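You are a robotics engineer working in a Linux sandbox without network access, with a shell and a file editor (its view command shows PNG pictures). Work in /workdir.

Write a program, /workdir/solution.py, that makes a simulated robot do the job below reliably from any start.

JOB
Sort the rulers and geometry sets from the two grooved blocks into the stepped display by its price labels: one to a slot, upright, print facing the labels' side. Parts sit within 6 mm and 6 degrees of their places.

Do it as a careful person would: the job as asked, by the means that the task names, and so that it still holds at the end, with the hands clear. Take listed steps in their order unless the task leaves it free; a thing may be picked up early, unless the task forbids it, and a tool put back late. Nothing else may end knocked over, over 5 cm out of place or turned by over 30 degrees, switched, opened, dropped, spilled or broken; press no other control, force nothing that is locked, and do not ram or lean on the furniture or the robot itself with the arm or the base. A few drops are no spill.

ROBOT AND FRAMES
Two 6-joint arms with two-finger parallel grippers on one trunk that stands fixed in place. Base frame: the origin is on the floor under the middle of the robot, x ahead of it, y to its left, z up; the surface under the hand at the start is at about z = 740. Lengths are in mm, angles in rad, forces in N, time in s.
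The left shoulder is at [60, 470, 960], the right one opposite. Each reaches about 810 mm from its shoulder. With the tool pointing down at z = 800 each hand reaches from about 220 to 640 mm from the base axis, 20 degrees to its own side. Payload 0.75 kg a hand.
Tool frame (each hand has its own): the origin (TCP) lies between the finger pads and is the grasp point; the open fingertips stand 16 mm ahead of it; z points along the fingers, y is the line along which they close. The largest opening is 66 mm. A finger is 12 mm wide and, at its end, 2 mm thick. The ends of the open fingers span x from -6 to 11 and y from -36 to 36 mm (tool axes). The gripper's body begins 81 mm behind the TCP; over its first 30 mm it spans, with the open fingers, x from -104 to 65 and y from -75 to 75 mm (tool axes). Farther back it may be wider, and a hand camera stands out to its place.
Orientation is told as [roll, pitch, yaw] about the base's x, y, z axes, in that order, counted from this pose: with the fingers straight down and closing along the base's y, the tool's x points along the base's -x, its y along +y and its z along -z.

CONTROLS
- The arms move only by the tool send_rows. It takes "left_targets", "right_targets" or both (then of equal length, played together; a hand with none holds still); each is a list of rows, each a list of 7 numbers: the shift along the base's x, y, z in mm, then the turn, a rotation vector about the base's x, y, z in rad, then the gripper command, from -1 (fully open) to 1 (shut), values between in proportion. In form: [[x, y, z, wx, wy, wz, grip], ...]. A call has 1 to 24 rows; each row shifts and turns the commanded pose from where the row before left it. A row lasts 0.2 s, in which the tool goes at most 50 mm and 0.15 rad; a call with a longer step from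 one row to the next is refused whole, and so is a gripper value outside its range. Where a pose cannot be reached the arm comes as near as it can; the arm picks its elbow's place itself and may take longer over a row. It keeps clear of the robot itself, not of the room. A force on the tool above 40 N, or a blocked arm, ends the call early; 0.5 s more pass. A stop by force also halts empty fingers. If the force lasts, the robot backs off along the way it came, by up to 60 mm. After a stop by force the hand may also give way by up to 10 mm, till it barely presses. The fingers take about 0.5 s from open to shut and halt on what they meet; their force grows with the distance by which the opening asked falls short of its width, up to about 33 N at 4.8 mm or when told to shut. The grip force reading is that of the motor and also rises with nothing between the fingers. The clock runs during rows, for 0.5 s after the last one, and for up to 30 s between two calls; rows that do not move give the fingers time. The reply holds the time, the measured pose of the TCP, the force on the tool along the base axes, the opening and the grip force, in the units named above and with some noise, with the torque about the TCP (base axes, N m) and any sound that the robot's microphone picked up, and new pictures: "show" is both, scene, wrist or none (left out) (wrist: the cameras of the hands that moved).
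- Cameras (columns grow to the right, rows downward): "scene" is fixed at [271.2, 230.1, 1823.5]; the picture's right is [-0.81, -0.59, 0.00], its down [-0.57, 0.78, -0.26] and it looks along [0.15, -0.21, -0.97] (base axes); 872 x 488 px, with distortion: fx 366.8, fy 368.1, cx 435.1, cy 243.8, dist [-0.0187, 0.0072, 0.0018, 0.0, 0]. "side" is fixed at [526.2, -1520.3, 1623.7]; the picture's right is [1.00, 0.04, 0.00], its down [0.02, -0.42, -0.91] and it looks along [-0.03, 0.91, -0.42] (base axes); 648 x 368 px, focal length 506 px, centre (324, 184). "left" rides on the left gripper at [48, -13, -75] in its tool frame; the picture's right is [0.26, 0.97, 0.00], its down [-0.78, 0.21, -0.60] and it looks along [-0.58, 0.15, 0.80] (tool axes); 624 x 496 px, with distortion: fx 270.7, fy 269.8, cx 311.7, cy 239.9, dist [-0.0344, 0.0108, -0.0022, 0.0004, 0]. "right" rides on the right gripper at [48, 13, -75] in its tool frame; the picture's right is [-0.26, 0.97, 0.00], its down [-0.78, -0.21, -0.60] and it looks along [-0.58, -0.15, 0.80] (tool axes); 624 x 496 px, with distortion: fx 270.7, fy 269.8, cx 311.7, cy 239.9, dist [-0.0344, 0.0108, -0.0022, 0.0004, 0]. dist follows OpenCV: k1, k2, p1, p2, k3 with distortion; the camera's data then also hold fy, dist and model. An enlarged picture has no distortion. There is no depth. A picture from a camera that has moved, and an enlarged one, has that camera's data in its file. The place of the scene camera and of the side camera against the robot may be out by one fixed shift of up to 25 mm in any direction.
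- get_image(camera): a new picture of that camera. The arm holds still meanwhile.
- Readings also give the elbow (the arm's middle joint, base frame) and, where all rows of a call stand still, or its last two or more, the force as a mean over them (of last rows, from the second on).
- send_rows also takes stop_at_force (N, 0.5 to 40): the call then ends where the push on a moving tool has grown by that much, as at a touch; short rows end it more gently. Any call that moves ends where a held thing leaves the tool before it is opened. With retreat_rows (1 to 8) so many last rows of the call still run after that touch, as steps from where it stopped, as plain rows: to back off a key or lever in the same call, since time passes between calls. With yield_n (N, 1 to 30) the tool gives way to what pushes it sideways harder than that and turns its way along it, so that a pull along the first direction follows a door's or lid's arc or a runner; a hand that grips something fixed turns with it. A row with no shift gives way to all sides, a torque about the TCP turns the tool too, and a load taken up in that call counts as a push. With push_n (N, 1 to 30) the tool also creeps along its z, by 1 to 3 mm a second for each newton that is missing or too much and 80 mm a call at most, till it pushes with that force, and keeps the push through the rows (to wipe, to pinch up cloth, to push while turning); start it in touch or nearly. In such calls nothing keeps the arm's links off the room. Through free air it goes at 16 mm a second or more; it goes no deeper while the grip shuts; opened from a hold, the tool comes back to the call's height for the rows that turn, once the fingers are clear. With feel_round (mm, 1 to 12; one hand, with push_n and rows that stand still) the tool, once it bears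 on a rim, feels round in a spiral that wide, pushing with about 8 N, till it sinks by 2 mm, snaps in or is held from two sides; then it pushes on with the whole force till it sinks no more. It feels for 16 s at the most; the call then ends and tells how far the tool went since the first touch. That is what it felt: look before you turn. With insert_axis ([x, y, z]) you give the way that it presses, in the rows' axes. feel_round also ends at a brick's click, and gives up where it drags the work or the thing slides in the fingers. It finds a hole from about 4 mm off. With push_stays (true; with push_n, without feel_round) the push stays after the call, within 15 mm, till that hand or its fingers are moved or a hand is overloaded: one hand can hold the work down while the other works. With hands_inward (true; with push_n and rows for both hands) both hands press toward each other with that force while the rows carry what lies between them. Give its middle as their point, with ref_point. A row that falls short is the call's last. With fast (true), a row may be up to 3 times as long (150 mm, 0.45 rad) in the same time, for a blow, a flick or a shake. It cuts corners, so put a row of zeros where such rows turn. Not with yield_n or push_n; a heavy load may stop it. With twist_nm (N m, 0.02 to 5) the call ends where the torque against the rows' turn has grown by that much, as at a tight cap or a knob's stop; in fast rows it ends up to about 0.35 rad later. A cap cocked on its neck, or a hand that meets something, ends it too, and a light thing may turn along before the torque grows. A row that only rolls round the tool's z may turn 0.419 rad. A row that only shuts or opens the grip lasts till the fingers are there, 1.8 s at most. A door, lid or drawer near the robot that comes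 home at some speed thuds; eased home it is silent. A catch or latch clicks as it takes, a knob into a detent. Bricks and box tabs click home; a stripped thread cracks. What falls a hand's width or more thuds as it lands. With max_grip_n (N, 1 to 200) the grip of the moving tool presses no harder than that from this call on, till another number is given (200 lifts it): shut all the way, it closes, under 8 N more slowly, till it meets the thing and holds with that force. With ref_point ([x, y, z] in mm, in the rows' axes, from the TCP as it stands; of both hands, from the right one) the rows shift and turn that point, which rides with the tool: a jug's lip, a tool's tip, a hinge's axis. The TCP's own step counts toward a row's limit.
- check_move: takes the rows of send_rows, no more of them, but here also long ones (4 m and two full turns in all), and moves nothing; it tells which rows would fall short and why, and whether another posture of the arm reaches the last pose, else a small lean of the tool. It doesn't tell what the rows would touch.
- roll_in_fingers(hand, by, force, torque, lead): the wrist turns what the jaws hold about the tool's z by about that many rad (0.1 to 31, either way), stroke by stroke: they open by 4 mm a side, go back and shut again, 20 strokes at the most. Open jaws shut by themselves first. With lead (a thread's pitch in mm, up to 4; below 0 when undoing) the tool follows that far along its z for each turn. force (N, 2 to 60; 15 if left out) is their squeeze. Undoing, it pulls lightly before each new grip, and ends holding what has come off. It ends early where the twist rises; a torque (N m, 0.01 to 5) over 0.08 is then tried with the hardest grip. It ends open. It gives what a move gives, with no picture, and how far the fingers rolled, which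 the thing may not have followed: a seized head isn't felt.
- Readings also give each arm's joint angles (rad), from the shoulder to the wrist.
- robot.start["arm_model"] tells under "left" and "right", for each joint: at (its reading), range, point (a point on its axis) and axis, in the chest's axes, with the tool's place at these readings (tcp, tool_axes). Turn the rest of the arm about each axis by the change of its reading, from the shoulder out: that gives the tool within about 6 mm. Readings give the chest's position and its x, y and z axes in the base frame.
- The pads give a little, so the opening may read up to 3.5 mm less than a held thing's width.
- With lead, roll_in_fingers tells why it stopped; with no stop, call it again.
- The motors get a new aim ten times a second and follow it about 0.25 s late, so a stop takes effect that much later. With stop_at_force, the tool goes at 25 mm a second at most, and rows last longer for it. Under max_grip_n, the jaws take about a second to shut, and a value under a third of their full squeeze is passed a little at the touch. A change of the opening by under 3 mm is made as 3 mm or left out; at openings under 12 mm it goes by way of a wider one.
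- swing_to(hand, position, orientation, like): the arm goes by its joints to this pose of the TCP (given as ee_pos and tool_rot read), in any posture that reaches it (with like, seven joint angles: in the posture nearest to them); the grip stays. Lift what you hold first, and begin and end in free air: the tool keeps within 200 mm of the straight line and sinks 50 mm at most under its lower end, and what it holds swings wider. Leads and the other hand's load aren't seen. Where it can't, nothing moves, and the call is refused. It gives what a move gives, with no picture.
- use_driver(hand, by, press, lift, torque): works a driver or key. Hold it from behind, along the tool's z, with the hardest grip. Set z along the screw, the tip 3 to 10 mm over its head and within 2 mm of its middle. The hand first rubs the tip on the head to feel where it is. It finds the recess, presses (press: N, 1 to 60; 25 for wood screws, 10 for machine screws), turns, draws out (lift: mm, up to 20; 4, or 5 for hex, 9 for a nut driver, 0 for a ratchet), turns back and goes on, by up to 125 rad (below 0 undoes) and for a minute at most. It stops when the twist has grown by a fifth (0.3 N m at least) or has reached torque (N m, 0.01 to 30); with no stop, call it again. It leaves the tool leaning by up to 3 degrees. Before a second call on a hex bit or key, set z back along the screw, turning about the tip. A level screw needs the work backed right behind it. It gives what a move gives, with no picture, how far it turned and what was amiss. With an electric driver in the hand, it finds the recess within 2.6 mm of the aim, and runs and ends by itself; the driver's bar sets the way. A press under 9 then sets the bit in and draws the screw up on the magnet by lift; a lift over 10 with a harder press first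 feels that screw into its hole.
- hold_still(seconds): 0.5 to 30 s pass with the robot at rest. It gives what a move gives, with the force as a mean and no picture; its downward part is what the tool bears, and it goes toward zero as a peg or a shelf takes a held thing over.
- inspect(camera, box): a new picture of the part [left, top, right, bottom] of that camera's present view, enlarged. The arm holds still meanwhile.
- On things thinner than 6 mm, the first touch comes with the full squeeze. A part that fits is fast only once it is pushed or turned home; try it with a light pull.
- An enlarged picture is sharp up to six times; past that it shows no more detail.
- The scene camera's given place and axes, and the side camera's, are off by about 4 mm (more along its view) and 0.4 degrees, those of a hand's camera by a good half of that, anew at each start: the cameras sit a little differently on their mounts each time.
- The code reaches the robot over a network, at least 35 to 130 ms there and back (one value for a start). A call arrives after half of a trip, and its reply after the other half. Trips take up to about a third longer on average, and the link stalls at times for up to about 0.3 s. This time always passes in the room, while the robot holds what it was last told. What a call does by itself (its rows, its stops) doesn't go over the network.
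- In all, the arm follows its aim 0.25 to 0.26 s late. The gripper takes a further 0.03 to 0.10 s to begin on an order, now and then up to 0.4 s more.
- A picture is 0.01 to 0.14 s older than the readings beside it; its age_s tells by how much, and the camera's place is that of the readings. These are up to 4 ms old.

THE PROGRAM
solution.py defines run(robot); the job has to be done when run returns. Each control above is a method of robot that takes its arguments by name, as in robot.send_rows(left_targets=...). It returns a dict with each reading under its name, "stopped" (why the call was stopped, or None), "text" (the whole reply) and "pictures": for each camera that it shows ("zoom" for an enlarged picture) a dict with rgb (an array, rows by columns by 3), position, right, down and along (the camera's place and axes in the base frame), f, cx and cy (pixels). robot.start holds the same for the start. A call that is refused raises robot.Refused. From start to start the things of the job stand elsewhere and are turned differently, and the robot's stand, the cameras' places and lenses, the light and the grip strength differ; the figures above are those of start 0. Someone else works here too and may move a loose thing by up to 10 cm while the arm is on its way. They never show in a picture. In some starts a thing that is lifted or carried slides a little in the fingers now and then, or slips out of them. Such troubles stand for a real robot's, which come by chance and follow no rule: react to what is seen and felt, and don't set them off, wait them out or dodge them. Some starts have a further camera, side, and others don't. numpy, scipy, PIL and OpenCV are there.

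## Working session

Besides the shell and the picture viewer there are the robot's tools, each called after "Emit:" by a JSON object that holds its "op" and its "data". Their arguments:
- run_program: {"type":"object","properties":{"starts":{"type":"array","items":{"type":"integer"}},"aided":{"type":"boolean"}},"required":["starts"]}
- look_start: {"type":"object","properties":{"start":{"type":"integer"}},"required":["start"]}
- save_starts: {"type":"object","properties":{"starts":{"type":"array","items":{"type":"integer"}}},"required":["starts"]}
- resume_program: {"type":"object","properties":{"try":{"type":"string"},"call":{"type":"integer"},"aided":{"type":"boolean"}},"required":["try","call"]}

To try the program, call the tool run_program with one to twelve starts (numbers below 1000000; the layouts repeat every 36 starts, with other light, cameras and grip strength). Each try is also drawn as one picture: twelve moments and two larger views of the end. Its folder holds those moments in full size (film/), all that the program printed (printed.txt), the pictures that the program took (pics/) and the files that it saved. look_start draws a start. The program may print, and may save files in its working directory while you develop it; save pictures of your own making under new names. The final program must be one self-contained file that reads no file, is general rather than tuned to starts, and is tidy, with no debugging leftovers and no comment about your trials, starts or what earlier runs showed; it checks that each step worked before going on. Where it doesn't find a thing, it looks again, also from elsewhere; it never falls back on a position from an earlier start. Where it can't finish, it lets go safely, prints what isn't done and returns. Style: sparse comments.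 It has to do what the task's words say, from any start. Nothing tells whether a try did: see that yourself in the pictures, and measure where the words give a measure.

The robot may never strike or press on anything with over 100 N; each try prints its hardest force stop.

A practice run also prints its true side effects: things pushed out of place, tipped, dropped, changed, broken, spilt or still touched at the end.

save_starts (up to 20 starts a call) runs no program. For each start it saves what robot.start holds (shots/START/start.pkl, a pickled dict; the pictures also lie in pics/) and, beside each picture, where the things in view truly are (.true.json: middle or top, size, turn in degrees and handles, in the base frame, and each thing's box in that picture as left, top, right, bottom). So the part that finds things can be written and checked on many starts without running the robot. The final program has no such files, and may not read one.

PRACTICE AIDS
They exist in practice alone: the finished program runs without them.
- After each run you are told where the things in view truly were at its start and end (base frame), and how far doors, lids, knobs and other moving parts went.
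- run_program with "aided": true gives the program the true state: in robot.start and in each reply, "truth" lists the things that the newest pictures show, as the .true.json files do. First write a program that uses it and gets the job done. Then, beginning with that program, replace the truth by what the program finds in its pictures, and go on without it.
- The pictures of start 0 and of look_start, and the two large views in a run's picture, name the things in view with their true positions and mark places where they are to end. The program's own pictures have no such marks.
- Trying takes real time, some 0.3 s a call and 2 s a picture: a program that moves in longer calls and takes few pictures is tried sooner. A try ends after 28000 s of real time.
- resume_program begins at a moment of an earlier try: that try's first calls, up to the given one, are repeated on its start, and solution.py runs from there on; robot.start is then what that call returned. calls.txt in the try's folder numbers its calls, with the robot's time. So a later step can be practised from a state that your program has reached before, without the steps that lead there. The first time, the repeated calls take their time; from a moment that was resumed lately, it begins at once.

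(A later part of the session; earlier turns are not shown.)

View /workdir/v/scenes0.png

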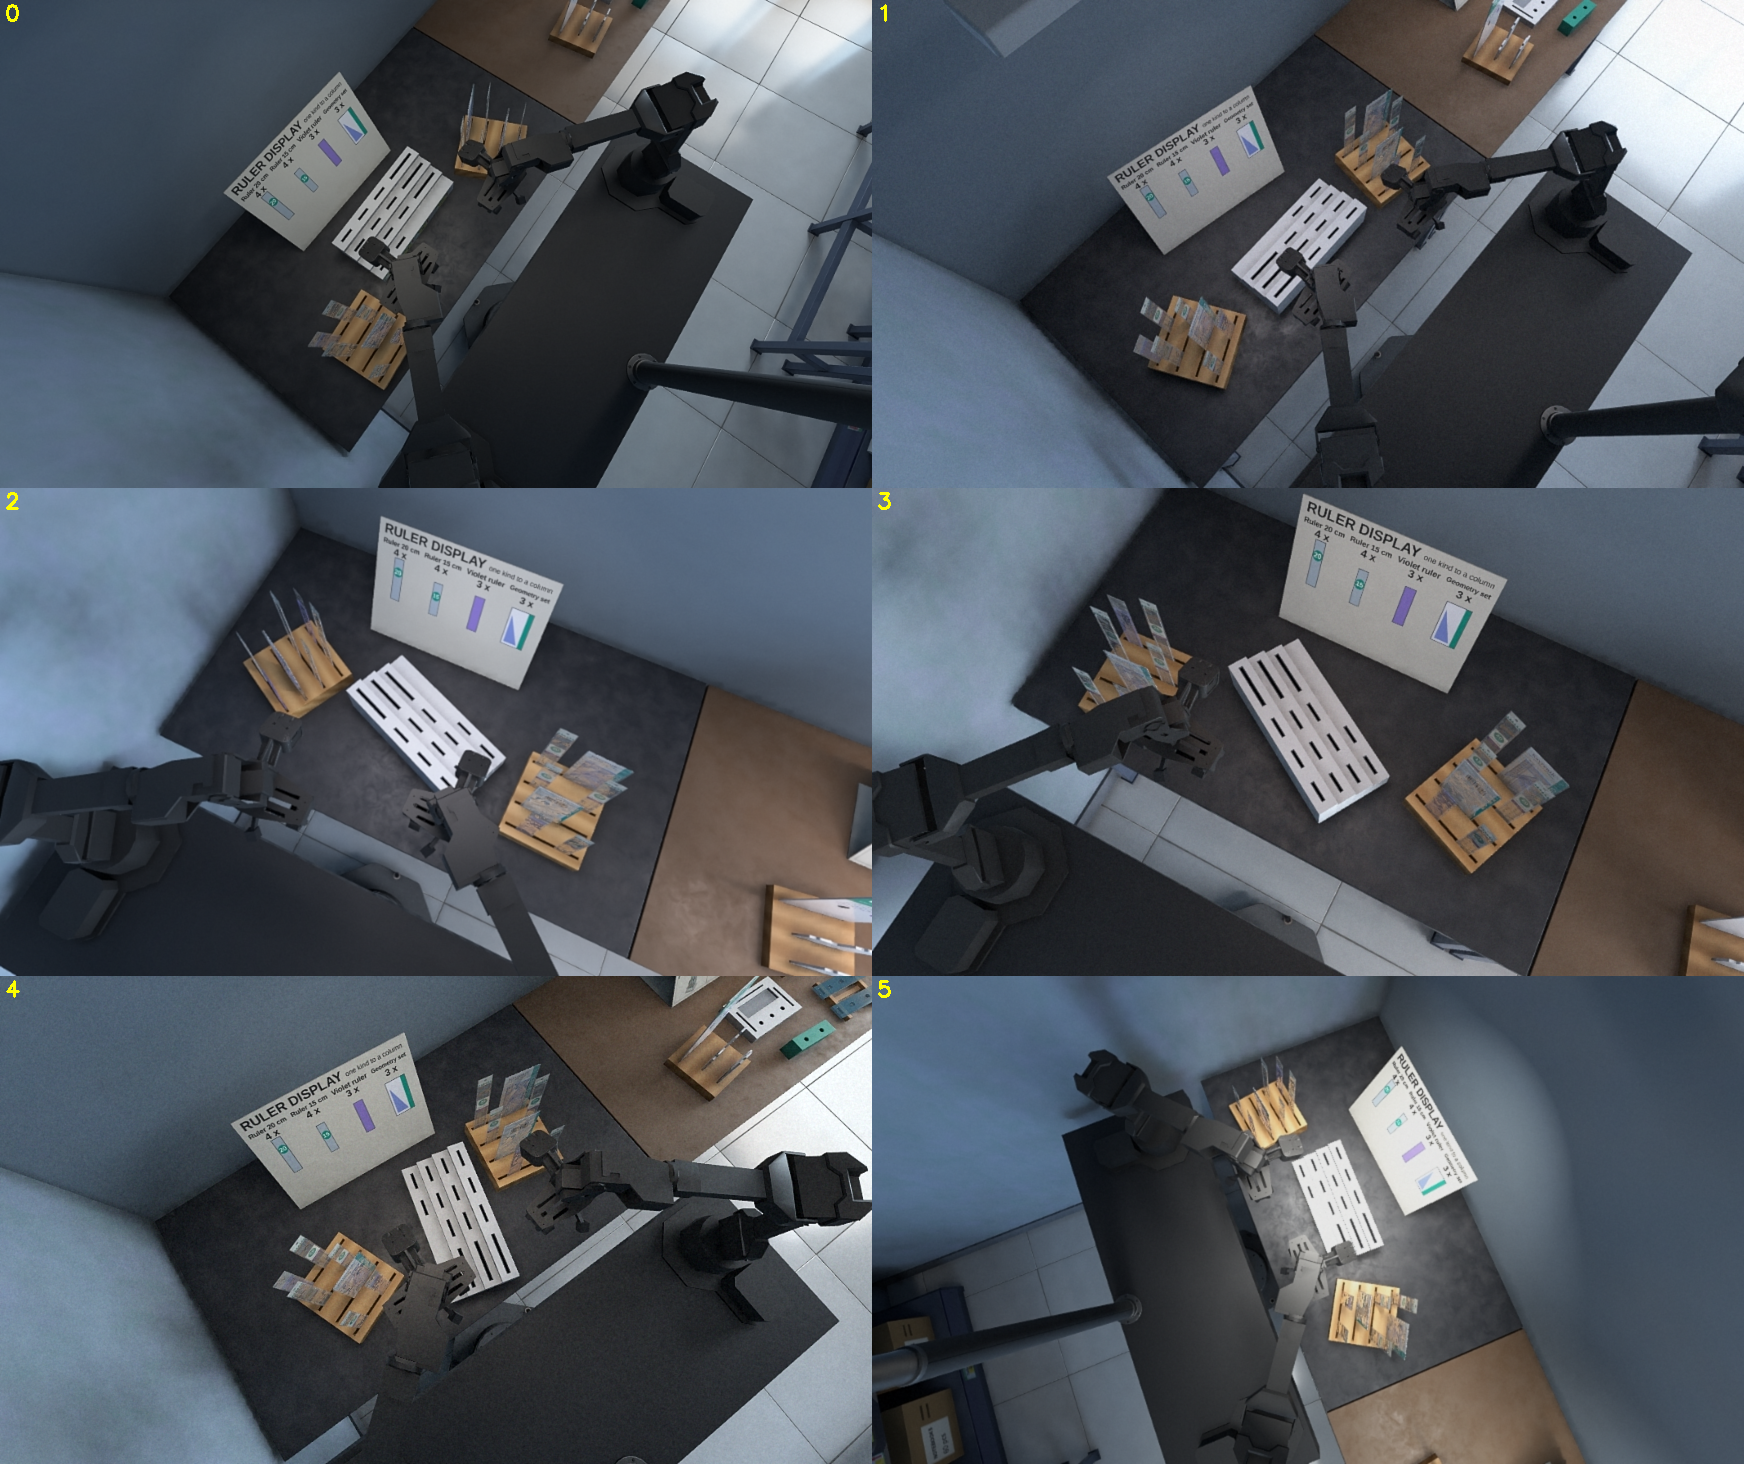

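View /workdir/v/scenes1.png

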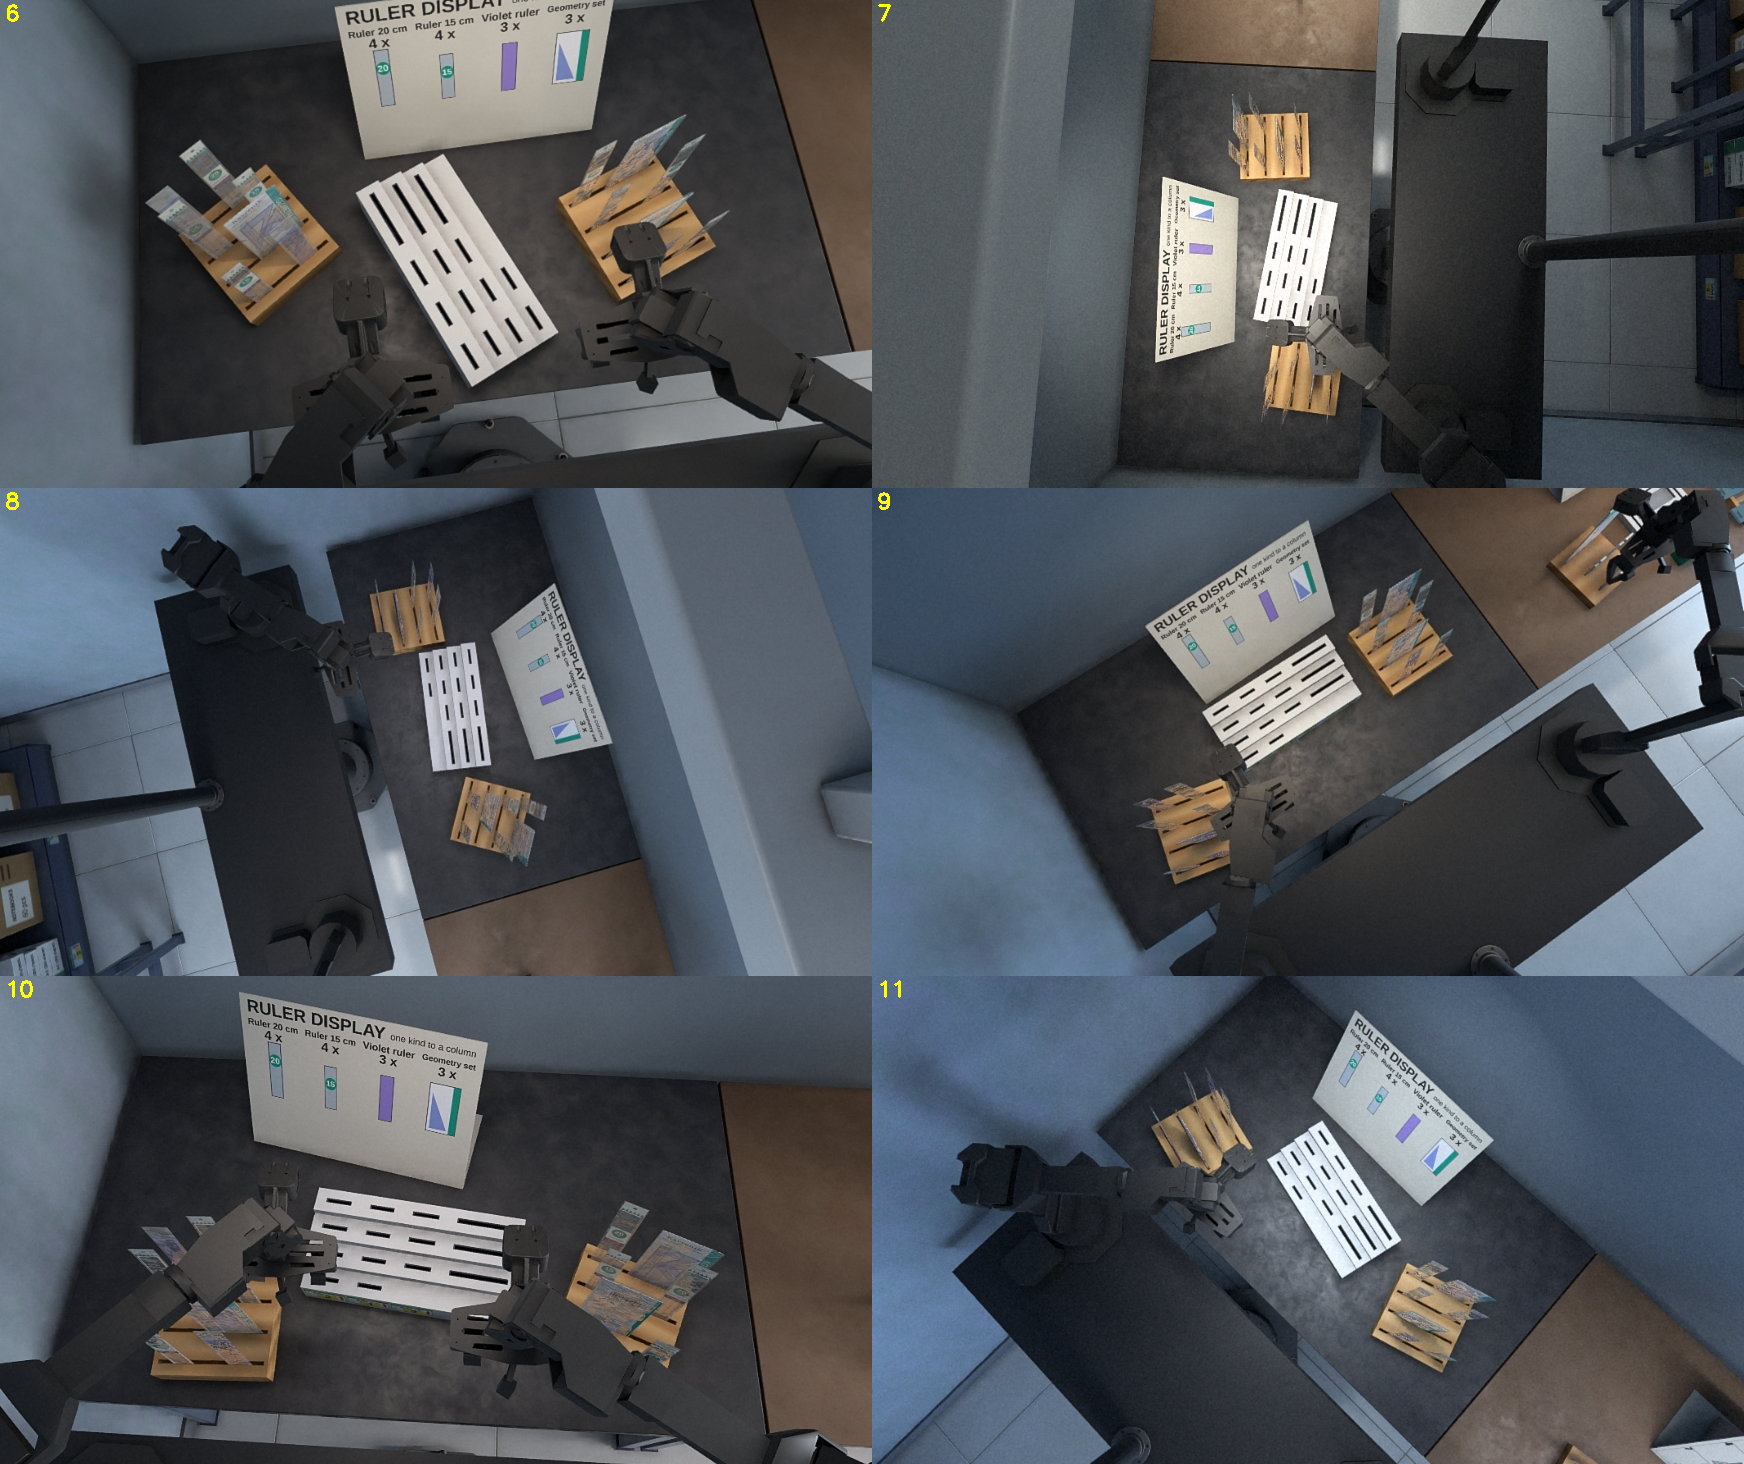

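View /workdir/v/scenes2.png

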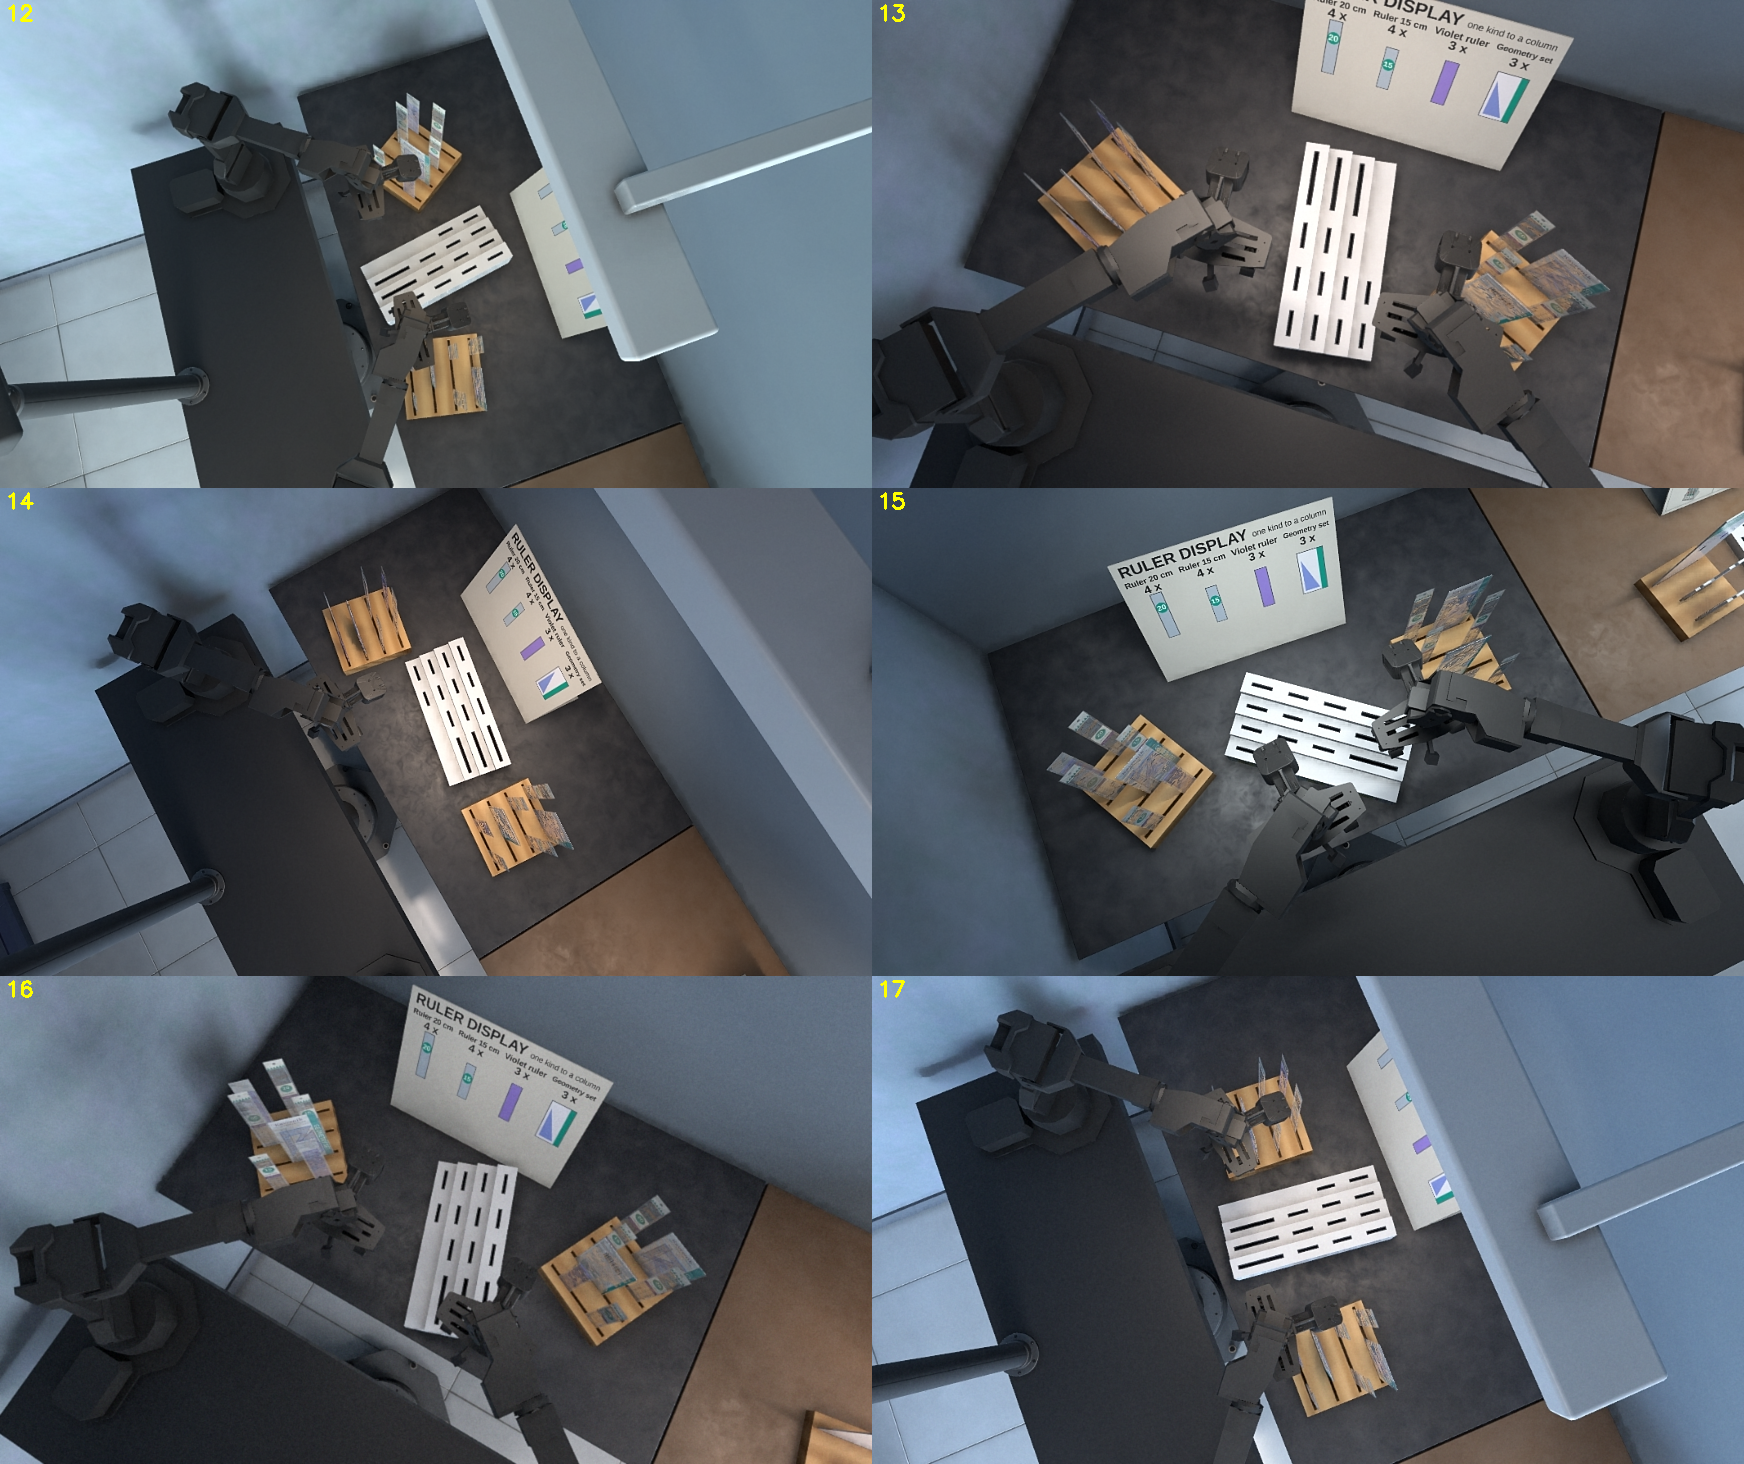

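```bash
cd /workdir; cat > lay.py <<'E'
import json,pickle
import numpy as np
for s in range(26):
    t=json.load(open(f'shots/{s}/pics/000_scene.true.json'))['things']
    it=[x for x in t if x['name'] in ('long ruler','short ruler','violet ruler','geometry set')]
    for side in (1,-1):
        g=[x for x in it if (x['centre'][1]-20)*side>0]
        yaw=np.radians(np.median([x['yaw'] if x['yaw']<0 else x['yaw']-180 for x in g]))
        c=np.mean([x['centre'][:2] for x in g],0)
        u=np.array([np.cos(yaw),np.sin(yaw)]); v=np.array([-u[1],u[0]])
        b=[x for x in t if x['name']=='grooved block' and (x['centre'][1]-20)*side>0]
        if b: c=np.array(b[0]['centre'][:2])
        print(s,side,'B' if b else '-',c.round(),round(np.degrees(yaw)),' '.join(f"{x['name'][0]}({(x['centre'][:2]-c)@u:.0f},{(x['centre'][:2]-c)@v:.0f},{'F' if x['yaw']<0 else 'B'},{x['tilt']})" for x in g))
E
python3 lay.py
```

```text
0 1 B [409. 348.] -85 l(21,87,F,85) s(50,32,F,85) v(-60,85,F,85) l(-54,34,B,95) s(-49,-72,F,85) v(45,-71,B,95) g(30,-23,F,88)
0 -1 - [ 475. -315.] -65 l(-56,77,F,85) s(-49,23,F,85) l(61,24,F,85) s(56,-81,B,95) v(-34,-81,F,85) g(40,72,F,88) g(-19,-32,B,92)
1 1 - [588. 430.] -63 l(23,76,F,85) s(53,21,F,85) v(-57,75,F,85) l(-52,24,B,95) s(-47,-82,F,85) v(47,-81,B,95) g(33,-33,F,88)
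1 -1 B [ 554. -297.] -99 l(-61,86,F,85) s(-55,33,F,85) l(55,34,F,85) s(50,-72,B,95) v(-40,-71,F,85) g(35,81,F,88) g(-25,-22,B,92)
2 1 - [576. 374.] -118 l(23,75,F,85) s(53,22,F,85) v(-57,75,F,85) l(-51,24,B,95) s(-48,-82,F,85) v(47,-82,B,95) g(32,-33,F,88)
2 -1 B [ 505. -324.] -92 l(-62,86,F,85) s(-55,32,F,85) l(55,33,F,85) s(50,-72,B,95) v(-41,-71,F,85) g(34,81,F,88) g(-25,-23,B,92)
3 1 - [504. 481.] -87 l(23,75,F,85) s(53,22,F,85) v(-57,75,F,85) l(-52,24,B,95) s(-47,-82,F,85) v(48,-82,B,95) g(32,-32,F,88)
3 -1 - [ 593. -254.] -113 l(-55,77,F,85) s(-49,23,F,85) l(61,24,F,85) s(55,-82,B,95) v(-34,-82,F,85) g(40,72,F,88) g(-19,-32,B,92)
4 1 B [478. 277.] -68 l(20,86,F,85) s(50,33,F,85) v(-61,85,F,85) l(-55,34,B,95) s(-50,-71,F,85) v(45,-71,B,95) g(30,-22,F,88)
4 -1 - [ 559. -282.] -100 l(-56,76,F,85) s(-50,22,F,85) l(61,25,F,85) s(56,-82,B,95) v(-33,-81,F,85) g(40,72,F,88) g(-19,-32,B,92)
5 1 - [418. 442.] -82 l(23,76,F,85) s(53,22,F,85) v(-57,74,F,85) l(-53,24,B,95) s(-47,-82,F,85) v(48,-82,B,95) g(32,-32,F,88)
5 -1 B [ 457. -288.] -120 l(-60,86,F,85) s(-54,32,F,85) l(56,33,F,85) s(50,-73,B,95) v(-40,-71,F,85) g(35,81,F,88) g(-25,-23,B,92)
6 1 - [594. 406.] -55 l(23,76,F,85) s(53,22,F,85) v(-57,75,F,85) l(-52,24,B,95) s(-47,-82,F,85) v(47,-81,B,95) g(33,-32,F,88)
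6 -1 B [ 540. -245.] -69 l(-63,85,F,85) s(-55,32,F,85) l(55,34,F,85) s(51,-72,B,95) v(-39,-72,F,85) g(33,81,F,88) g(-25,-23,B,92)
7 1 - [413. 381.] -95 l(23,76,F,85) s(52,22,F,85) v(-58,74,F,85) l(-52,24,B,95) s(-47,-82,F,85) v(48,-81,B,95) g(33,-32,F,88)
7 -1 - [ 534. -263.] -85 l(-56,76,F,85) s(-49,23,F,85) l(61,24,F,85) s(56,-82,B,95) v(-33,-81,F,85) g(40,72,F,88) g(-19,-32,B,92)
8 1 - [487. 371.] -94 l(23,76,F,85) s(53,22,F,85) v(-57,74,F,85) l(-52,24,B,95) s(-47,-82,F,85) v(48,-82,B,95) g(33,-33,F,88)
8 -1 - [ 571. -280.] -120 l(-56,76,F,85) s(-48,23,F,85) l(61,25,F,85) s(57,-82,B,95) v(-34,-81,F,85) g(40,72,F,88) g(-19,-32,B,92)
9 1 - [413. 404.] -102 l(23,76,F,85) s(53,22,F,85) v(-56,74,F,85) l(-52,24,B,95) s(-48,-82,F,85) v(47,-82,B,95) g(33,-32,F,88)
9 -1 - [ 535. -271.] -89 l(-56,76,F,85) s(-49,22,F,85) l(61,24,F,85) s(57,-82,B,95) v(-33,-81,F,85) g(40,72,F,88) g(-18,-32,B,92)
10 1 B [375. 386.] -88 l(20,86,F,85) s(50,32,F,85) v(-60,85,F,85) l(-55,35,B,95) s(-50,-71,F,85) v(46,-71,B,95) g(30,-22,F,88)
10 -1 - [ 423. -289.] -111 l(-55,77,F,85) s(-49,23,F,85) l(61,24,F,85) s(56,-82,B,95) v(-34,-81,F,85) g(41,72,F,88) g(-19,-32,B,92)
11 1 - [427. 432.] -105 l(22,76,F,85) s(53,23,F,85) v(-57,74,F,85) l(-52,23,B,95) s(-46,-83,F,85) v(48,-81,B,95) g(33,-32,F,88)
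11 -1 - [ 485. -291.] -74 l(-56,76,F,85) s(-49,23,F,85) l(62,24,F,85) s(56,-82,B,95) v(-34,-82,F,85) g(40,72,F,88) g(-19,-32,B,92)
12 1 - [495. 403.] -55 l(24,76,F,85) s(53,22,F,85) v(-57,75,F,85) l(-52,24,B,95) s(-48,-82,F,85) v(47,-82,B,95) g(33,-33,F,88)
12 -1 B [ 381. -174.] -102 l(-61,86,F,85) s(-55,32,F,85) l(55,33,F,85) s(50,-72,B,95) v(-40,-72,F,85) g(35,81,F,88) g(-25,-23,B,92)
13 1 - [443. 478.] -118 l(23,76,F,85) s(52,22,F,85) v(-58,74,F,85) l(-53,23,B,95) s(-46,-82,F,85) v(49,-81,B,95) g(33,-32,F,88)
13 -1 B [ 448. -244.] -116 l(-61,87,F,85) s(-55,32,F,85) l(56,34,F,85) s(50,-72,B,95) v(-40,-71,F,85) g(35,82,F,88) g(-25,-22,B,92)
14 1 - [480. 400.] -100 l(23,76,F,85) s(53,22,F,85) v(-57,74,F,85) l(-52,24,B,95) s(-48,-82,F,85) v(48,-82,B,95) g(33,-33,F,88)
14 -1 - [ 543. -266.] -95 l(-56,77,F,85) s(-49,22,F,85) l(61,24,F,85) s(56,-82,B,95) v(-34,-81,F,85) g(40,72,F,88) g(-19,-32,B,92)
15 1 - [514. 377.] -61 l(23,76,F,85) s(53,22,F,85) v(-57,74,F,85) l(-52,25,B,95) s(-47,-82,F,85) v(48,-81,B,95) g(33,-33,F,88)
15 -1 B [ 483. -314.] -90 l(-62,86,F,85) s(-55,32,F,85) l(55,34,F,85) s(50,-72,B,95) v(-40,-71,F,85) g(34,82,F,88) g(-25,-22,B,92)
16 1 B [512. 428.] -47 l(20,86,F,85) s(51,32,F,85) v(-60,85,F,85) l(-54,34,B,95) s(-49,-72,F,85) v(46,-71,B,95) g(30,-22,F,88)
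16 -1 - [ 595. -291.] -118 l(-56,76,F,85) s(-49,22,F,85) l(61,24,F,85) s(57,-81,B,95) v(-34,-81,F,85) g(40,72,F,88) g(-19,-33,B,92)
17 1 B [443. 279.] -93 l(21,86,F,85) s(50,32,F,85) v(-60,85,F,85) l(-55,34,B,95) s(-50,-72,F,85) v(45,-72,B,95) g(30,-22,F,88)
17 -1 - [ 415. -260.] -91 l(-55,76,F,85) s(-49,22,F,85) l(61,24,F,85) s(55,-82,B,95) v(-35,-81,F,85) g(41,72,F,88) g(-19,-32,B,92)
18 1 - [465. 341.] -83 l(24,76,F,85) s(53,22,F,85) v(-57,74,F,85) l(-52,24,B,95) s(-47,-82,F,85) v(48,-82,B,95) g(32,-32,F,88)
18 -1 - [ 474. -286.] -73 l(-56,77,F,85) s(-49,22,F,85) l(62,24,F,85) s(56,-82,B,95) v(-34,-81,F,85) g(41,71,F,88) g(-19,-32,B,92)
19 1 - [550. 422.] -94 l(23,76,F,85) s(53,22,F,85) v(-57,74,F,85) l(-52,24,B,95) s(-47,-81,F,85) v(47,-82,B,95) g(33,-33,F,88)
19 -1 - [ 553. -289.] -76 l(-56,76,F,85) s(-49,22,F,85) l(61,25,F,85) s(57,-81,B,95) v(-34,-81,F,85) g(40,72,F,88) g(-18,-33,B,92)
20 1 - [405. 443.] -75 l(23,76,F,85) s(53,22,F,85) v(-57,74,F,85) l(-52,24,B,95) s(-47,-82,F,85) v(47,-82,B,95) g(32,-32,F,88)
20 -1 - [ 497. -256.] -93 l(-55,77,F,85) s(-49,23,F,85) l(61,24,F,85) s(56,-82,B,95) v(-35,-81,F,85) g(41,72,F,88) g(-19,-32,B,92)
21 1 - [524. 457.] -54 l(23,76,F,85) s(53,22,F,85) v(-57,75,F,85) l(-52,24,B,95) s(-47,-82,F,85) v(47,-81,B,95) g(33,-33,F,88)
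21 -1 - [ 482. -266.] -85 l(-56,76,F,85) s(-49,22,F,85) l(61,25,F,85) s(57,-82,B,95) v(-33,-82,F,85) g(40,73,F,88) g(-19,-32,B,92)
22 1 - [445. 399.] -70 l(22,76,F,85) s(53,22,F,85) v(-58,74,F,85) l(-52,23,B,95) s(-46,-82,F,85) v(48,-81,B,95) g(33,-32,F,88)
22 -1 B [ 413. -218.] -60 l(-61,86,F,85) s(-54,32,F,85) l(55,34,F,85) s(49,-72,B,95) v(-40,-72,F,85) g(35,81,F,88) g(-25,-23,B,92)
23 1 B [493. 345.] -84 l(21,86,F,85) s(51,32,F,85) v(-59,86,F,85) l(-55,35,B,95) s(-51,-71,F,85) v(45,-71,B,95) g(30,-22,F,88)
23 -1 - [ 524. -339.] -65 l(-55,77,F,85) s(-49,22,F,85) l(61,24,F,85) s(56,-82,B,95) v(-34,-81,F,85) g(40,72,F,88) g(-19,-32,B,92)
24 1 - [425. 341.] -84 l(23,76,F,85) s(52,22,F,85) v(-58,75,F,85) l(-52,24,B,95) s(-47,-82,F,85) v(49,-81,B,95) g(33,-32,F,88)
24 -1 - [ 466. -328.] -134 l(-56,76,F,85) s(-49,22,F,85) l(61,25,F,85) s(56,-81,B,95) v(-34,-82,F,85) g(40,73,F,88) g(-19,-32,B,92)
25 1 B [484. 355.] -93 l(21,85,F,85) s(50,32,F,85) v(-59,84,F,85) l(-55,34,B,95) s(-50,-73,F,85) v(45,-72,B,95) g(30,-23,F,88)
25 -1 - [ 513. -352.] -108 l(-56,76,F,85) s(-49,23,F,85) l(61,25,F,85) s(57,-82,B,95) v(-34,-81,F,85) g(40,72,F,88) g(-19,-32,B,92)
```

Emit:
{"op": "look_start", "data": {"start": 10}}

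```text
time_s: 0.0
left_ee_pos: [384.8, 224.6, 996.8]
left_tool_rot: [0.007, 0.007, -0.001]
left_force: [-1.2, -0.2, 0.7]
left_wrist_torque: [0.02, 0.0, -0.03]
left_opening: 66.0
left_gripper_force: 0.0
left_joint angles: [0.648, 0.182, 0.0, 1.548, 0.0, 1.421, 0.646]
left_elbow: [150.0, 401.8, 1244.1]
right_ee_pos: [278.3, -81.4, 1080.2]
right_tool_rot: [-0.011, 0.005, 0.0]
right_force: [0.9, -0.2, 0.0]
right_wrist_torque: [-0.06, 0.03, 0.01]
right_opening: 66.0
right_gripper_force: 0.1
right_joint angles: [1.059, 0.328, 0.0, 1.058, 0.0, 1.768, 1.058]
right_elbow: [135.2, -336.1, 1225.0]
chest position: [-0.2, -0.2, 960.0]
chest axes: [[1.0, 0.0, 0.0], [0.0, 1.0, 0.0], [0.0, 0.0, 1.0]]
pictures: runs/003_start10/pics/000_scene.png, runs/003_start10/pics/000_right.png, runs/003_start10/pics/000_left.png, runs/003_start10/pics/000_side.png
```

View /workdir/runs/003_start10/pics/000_scene.png

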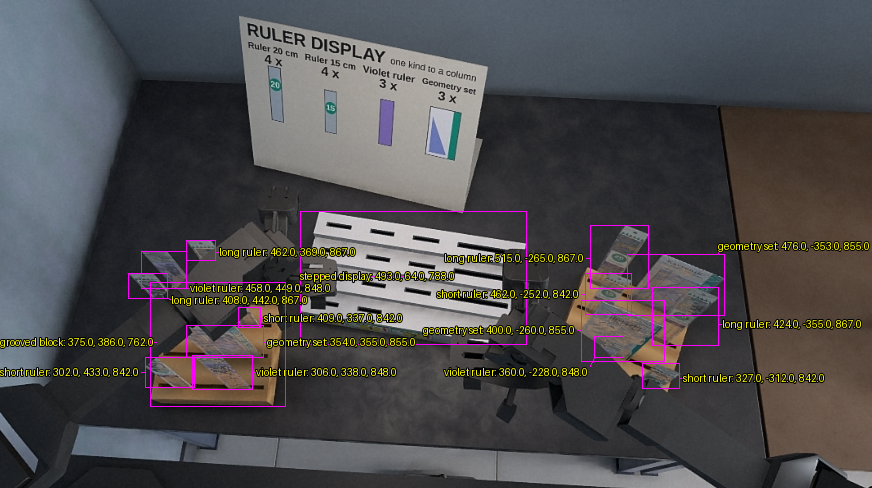

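```bash
cd /workdir; python3 -c "
import pickle,cv2,numpy as np
ims=[]
for s in (10,6,13):
    st=pickle.load(open(f'shots/{s}/start.pkl','rb'))
    ims.append(np.hstack([st['pictures'][c]['rgb'][:,:,::-1] for c in ('left','right')]))
cv2.imwrite('v/a.png',np.vstack(ims))
"; ls -R runs
```

```text
runs:
003_start10

runs/003_start10:
pics

runs/003_start10/pics:
000_left.json
000_left.png
000_right.json
000_right.png
000_scene.json
000_scene.png
000_side.json
000_side.png
```

View /workdir/v/a.png

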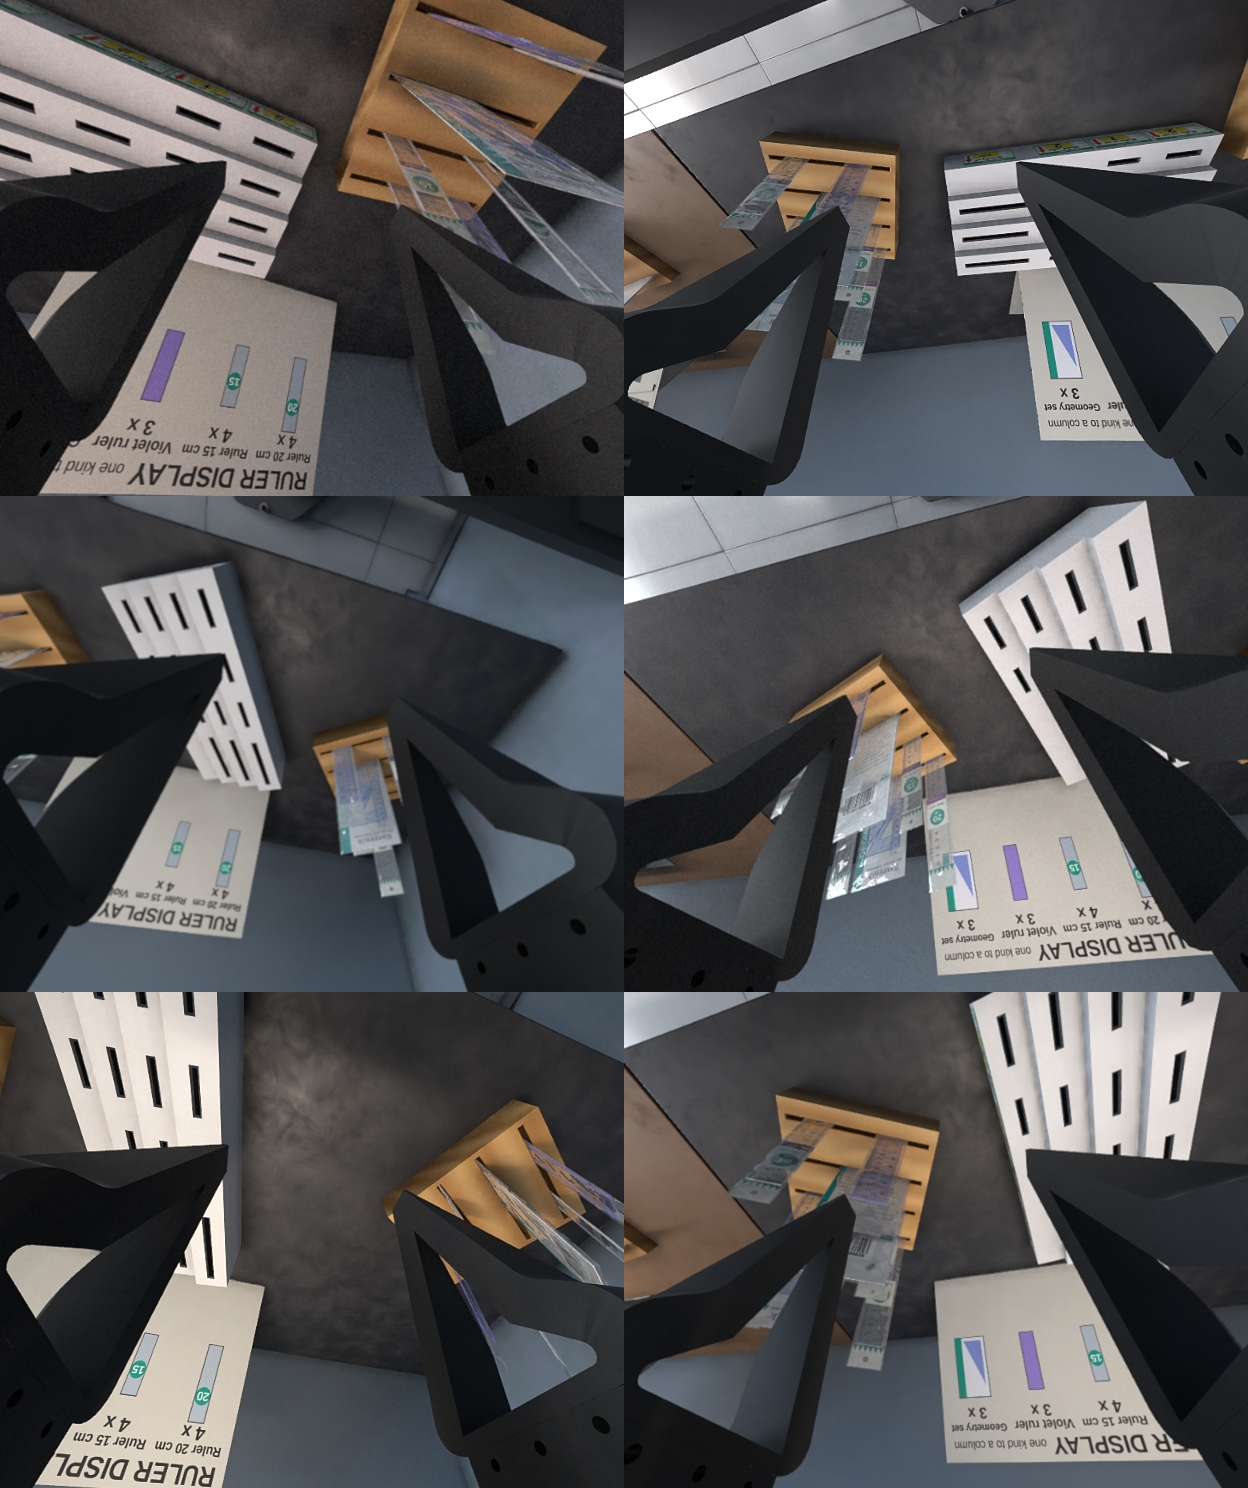

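```bash
cd /workdir; mkdir -p dev; cat > dev/base0.py <<'E'
import numpy as np, cv2, time, pickle
from scipy.spatial.transform import Rotation as Rot
R0 = np.diag([-1.0, 1.0, -1.0])
SIGN = {'left': -1.0, 'right': 1.0}
def rx(a): c,s=np.cos(a),np.sin(a); return np.array([[1,0,0],[0,c,-s],[0,s,c]])
def ry(a): c,s=np.cos(a),np.sin(a); return np.array([[c,0,s],[0,1,0],[-s,0,c]])
def rz(a): c,s=np.cos(a),np.sin(a); return np.array([[c,-s,0],[s,c,0],[0,0,1]])
def rpy2R(r): return rz(r[2])@ry(r[1])@rx(r[0])@R0
def R2rpy(R): return Rot.from_matrix(R@R0).as_euler('xyz')
def rv(R): return Rot.from_matrix(R).as_rotvec()
def rm(v): return Rot.from_rotvec(v).as_matrix()
def fk(h,q):
    s=SIGN[h]; sh=np.array([60,-470*s,960.])
    A=rz(s*q[0])@ry(q[1]); e=sh+A@[60,0,300]
    B=A@ry(q[3]); w=e+B@[0,0,300]
    R=B@rz(s*q[4])@ry(q[5])@rz(s*q[6])
    return w+R@[0,0,199.7],R
class Arm:
    def __init__(s,robot,h):
        s.r=robot; s.h=h; s.last=robot.start; s.p=np.array(s.last[h+'_ee_pos']); s.R=rpy2R(s.last[h+'_tool_rot']); s.g=-1
    def meas(s): return np.array(s.last[s.h+'_ee_pos']),rpy2R(s.last[s.h+'_tool_rot'])
    def go(s,p=None,R=None,g=None,step=35,astep=0.12,hold=0,**kw):
        p=s.p if p is None else np.array(p,float); R=s.R if R is None else R
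        if g is not None: s.g=g
        d=p-s.p; w=rv(R@s.R.T)
        n=int(max(1,np.ceil(np.linalg.norm(d)/step),np.ceil(np.linalg.norm(w)/astep)))
        rows=[[*(d/n),*(w/n),s.g]]*n+[[0]*6+[s.g]]*hold
        for i in range(0,len(rows),24):
            s.last=s.r.send_rows(**{s.h+'_targets':[[float(x) for x in r] for r in rows[i:i+24]]},**kw)
        s.p=p; s.R=R
        mp,mR=s.meas(); fp,fR=fk(s.h,s.last[s.h+'_joint angles'])
        print(s.h,'cmd',p.round(1),'err',(mp-p).round(1),np.degrees(rv(mR@R.T)).round(1),'fk',(fp-mp).round(1),np.degrees(rv(fR@mR.T)).round(2),'F',s.last[s.h+'_force'],'op',s.last[s.h+'_opening'],s.last['stopped'],s.last[s.h+'_joint angles'])
        return s.last
E
cat dev/base0.py > solution.py; cat >> solution.py <<'E'
def run(robot):
    import os,sys
    print(os.getcwd(), os.listdir('.'), os.path.exists('/workdir/dev'), os.cpu_count())
    print([k for k in robot.start])
    L=Arm(robot,'left'); Rr=Arm(robot,'right')
    L.go([330,200,1100]); Rr.go([280,-100,1100])
    L.go([200,620,1120]); Rr.go([200,-620,1120])
    t=time.time()
    r=robot.get_image(camera='scene'); print(time.time()-t, r['text'])
    t=time.time()
    r=robot.inspect(camera='scene',box=[290,190,540,350]); print(time.time()-t,r['text'],{k:(v if k!='rgb' else v.shape) for k,v in r['pictures']['zoom'].items()})
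    r=robot.inspect(camera='scene',box=[560,215,740,400])
    r=robot.inspect(camera='scene',box=[120,230,300,410])
    Rr.go([280,-100,1100],g=1)
    Rr.go([260,0,1000],R=ry(-0.0)@R0)
    robot.get_image(camera='right')
    Rr.go([260,0,880],R=ry(-0.3)@R0)
    r=robot.get_image(camera='right')
    r=robot.inspect(camera='right',box=[0,0,624,496]); print({k:(v if k!='rgb' else v.shape) for k,v in r['pictures']['zoom'].items()})
    r=robot.inspect(camera='right',box=[312,100,624,348]);print({k:(v if k!='rgb' else v.shape) for k,v in r['pictures']['zoom'].items()})
    for i in range(3): Rr.go()
    for i in range(4): Rr.go(Rr.p+[2,0,0])
    for i in range(4): Rr.go(Rr.p+[0,2,0])
    for i in range(4): Rr.go(Rr.p+[0,0,2])
    for i in range(4): Rr.go(Rr.p+[0,0,-2])
    print(robot.check_move(right_targets=[[500,0,0,0,0,0,1]])['text'])
    print(Rr.last['text'])
E
```

```text
(no output)
```

Emit:
{"op": "run_program", "data": {"starts": [10], "aided": true}}

```text
start 10: the program ran to its end; ended at 30 s after 35 calls; force stops 0; side effects: none; picture: runs/004_start10/film.png
truly, at the start (base frame, mm): stepped display middle [493.0, 64.0, 788.0], turned -97.0 degrees; long ruler middle [515.0, -265.0, 867.0], turned -111.0 degrees; short ruler middle [462.0, -252.0, 842.0], turned -111.0 degrees; long ruler middle [424.0, -355.0, 867.0], turned -111.0 degrees; short ruler middle [327.0, -312.0, 842.0], turned 69.0 degrees; violet ruler middle [360.0, -228.0, 848.0], turned -111.0 degrees; geometry set middle [476.0, -353.0, 855.0], turned -111.0 degrees; long ruler middle [462.0, 369.0, 867.0], turned -88.0 degrees; short ruler middle [409.0, 337.0, 842.0], turned -88.0 degrees; violet ruler middle [458.0, 449.0, 848.0], turned -88.0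 degrees; geometry set middle [400.0, -260.0, 855.0], turned 69.0 degrees; long ruler middle [408.0, 442.0, 867.0], turned 92.0 degrees; short ruler middle [302.0, 433.0, 842.0], turned -88.0 degrees; violet ruler middle [306.0, 338.0, 848.0], turned 92.0 degrees; geometry set middle [354.0, 355.0, 855.0], turned -88.0 degrees; grooved block middle [375.0, 386.0, 762.0], turned -88.0 degrees
truly, at the end (base frame, mm): stepped display middle [493.0, 64.0, 788.0], turned -97.0 degrees; long ruler middle [515.0, -265.0, 867.0], turned -111.0 degrees; short ruler middle [462.0, -252.0, 842.0], turned -111.0 degrees; long ruler middle [424.0, -355.0, 867.0], turned -111.0 degrees; short ruler middle [327.0, -312.0, 842.0], turned 69.0 degrees; violet ruler middle [360.0, -228.0, 848.0], turned -111.0 degrees; geometry set middle [476.0, -353.0, 855.0], turned -111.0 degrees; long ruler middle [462.0, 369.0, 867.0], turned -88.0 degrees; short ruler middle [409.0, 337.0, 842.0], turned -88.0 degrees; violet ruler middle [458.0, 449.0, 848.0], turned -88.0 degrees; geometry set middle [400.0, -260.0, 855.0], turned 69.0 degrees; long ruler middle [408.0, 442.0, 867.0], turned 92.0 degrees; short ruler middle [302.0, 433.0, 842.0], turned -88.0 degrees; violet ruler middle [306.0, 338.0, 848.0], turned 92.0 degrees; geometry set middle [354.0, 355.0, 855.0], turned -88.0 degrees; grooved block middle [412.0, -291.0, 762.0], turned -111.0 degrees
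1, -19.3, -0.9] op 0.0 None [1.269, 0.572, 0.0, 1.358, -0.321, 1.129, 1.396]
right cmd [268.   8. 882.] err [-1.1 -5.7  1.4] [ 0.3 -0.4 -0. ] fk [-0.1  0.  -0.6] [-0.04  0.11 -0.  ] F [-4.1, -17.2, -1.3] op 0.0 None [1.269, 0.574, 0.0, 1.358, -0.321, 1.133, 1.396]
right cmd [268.   8. 884.] err [-0.9 -4.8  1.4] [ 0.3 -0.4 -0. ] fk [ 0.1 -0.3 -0.5] [-0.09  0.06  0.04] F [-4.8, -16.7, -1.9] op 0.0 None [1.269, 0.574, 0.0, 1.351, -0.321, 1.14, 1.393]
right cmd [268.   8. 886.] err [-0.9 -5.1  0. ] [ 0.2 -0.3  0.1] fk [-0.   0.6 -0.1] [0.04 0.06 0.09] F [-4.0, -16.9, -1.6] op 0.0 None [1.269, 0.574, 0.0, 1.347, -0.319, 1.143, 1.389]
right cmd [268.   8. 888.] err [-1.3 -5.5 -1.5] [-0.1 -0.3  0.1] fk [ 0.2 -0.1 -0.4] [-0.02  0.06  0.  ] F [-4.1, -13.8, -2.6] op 0.0 None [1.269, 0.574, 0.0, 1.346, -0.319, 1.15, 1.388]
right cmd [268.   8. 886.] err [-1.3 -5.4  0.6] [-0.1 -0.3  0.1] fk [ 0.2 -0.2 -0.5] [-0.02  0.06  0.  ] F [-4.3, -12.6, 0.0] op 0.0 None [1.269, 0.574, 0.0, 1.346, -0.319, 1.15, 1.388]
right cmd [268.   8. 884.] err [-1.2 -4.9  2.4] [ 0.1 -0.3  0.1] fk [-0.6  0.7  0.4] [-0.02  0.01  0.08] F [-2.8, -10.6, 2.1] op 0.0 None [1.271, 0.574, 0.0, 1.344, -0.319, 1.148, 1.388]
right cmd [268.   8. 882.] err [-1.2 -3.3  4.5] [ 0.5 -0.4  0.1] fk [-0.3  0.7  0.4] [0.02 0.04 0.14] F [-0.1, -2.7, 4.0] op 0.0 None [1.271, 0.574, 0.0, 1.344, -0.319, 1.14, 1.391]
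right cmd [268.   8. 880.] err [-1.1 -2.5  6.2] [ 0.8 -0.4  0.1] fk [-0.3  0.7  0.7] [0.05 0.   0.03] F [1.4, 1.5, 4.6] op 0.0 None [1.271, 0.574, 0.0, 1.344, -0.319, 1.136, 1.393]
right hand would fall short: row 1 (row 1: joint 2 at its end (1 is at the shoulder); short by 285.0 mm and 0.0 rad; no clear posture reaches the last pose from here)
time_s: 30.0
left_ee_pos: [204.1, 610.0, 1126.8]
left_tool_rot: [-0.035, -0.014, -0.026]
left_force: [-2.4, -20.6, -5.0]
left_wrist_torque: [1.4, -0.17, -0.07]
left_opening: 66.0
left_gripper_force: 0.1
left_joint angles: [-0.805, -0.483, 0.0, 1.81, 0.035, 1.833, -0.824]
left_elbow: [-0.1, 407.0, 1253.0]
right_ee_pos: [266.9, 5.5, 886.2]
right_tool_rot: [0.014, -0.307, -0.002]
right_force: [1.4, 1.5, 4.6]
right_wrist_torque: [-0.34, 0.11, -0.11]
right_opening: 0.0
right_gripper_force: 25.5
right_joint angles: [1.271, 0.574, 0.0, 1.344, -0.319, 1.136, 1.393]
right_elbow: [122.9, -265.9, 1178.9]
right joints allow a turn about the tool's z of: [1.571, -4.363]
chest position: [-0.2, -0.6, 960.1]
chest axes: [[1.0, 0.0, 0.0], [0.0, 1.0, 0.0007], [0.0, -0.0007, 1.0]]
```

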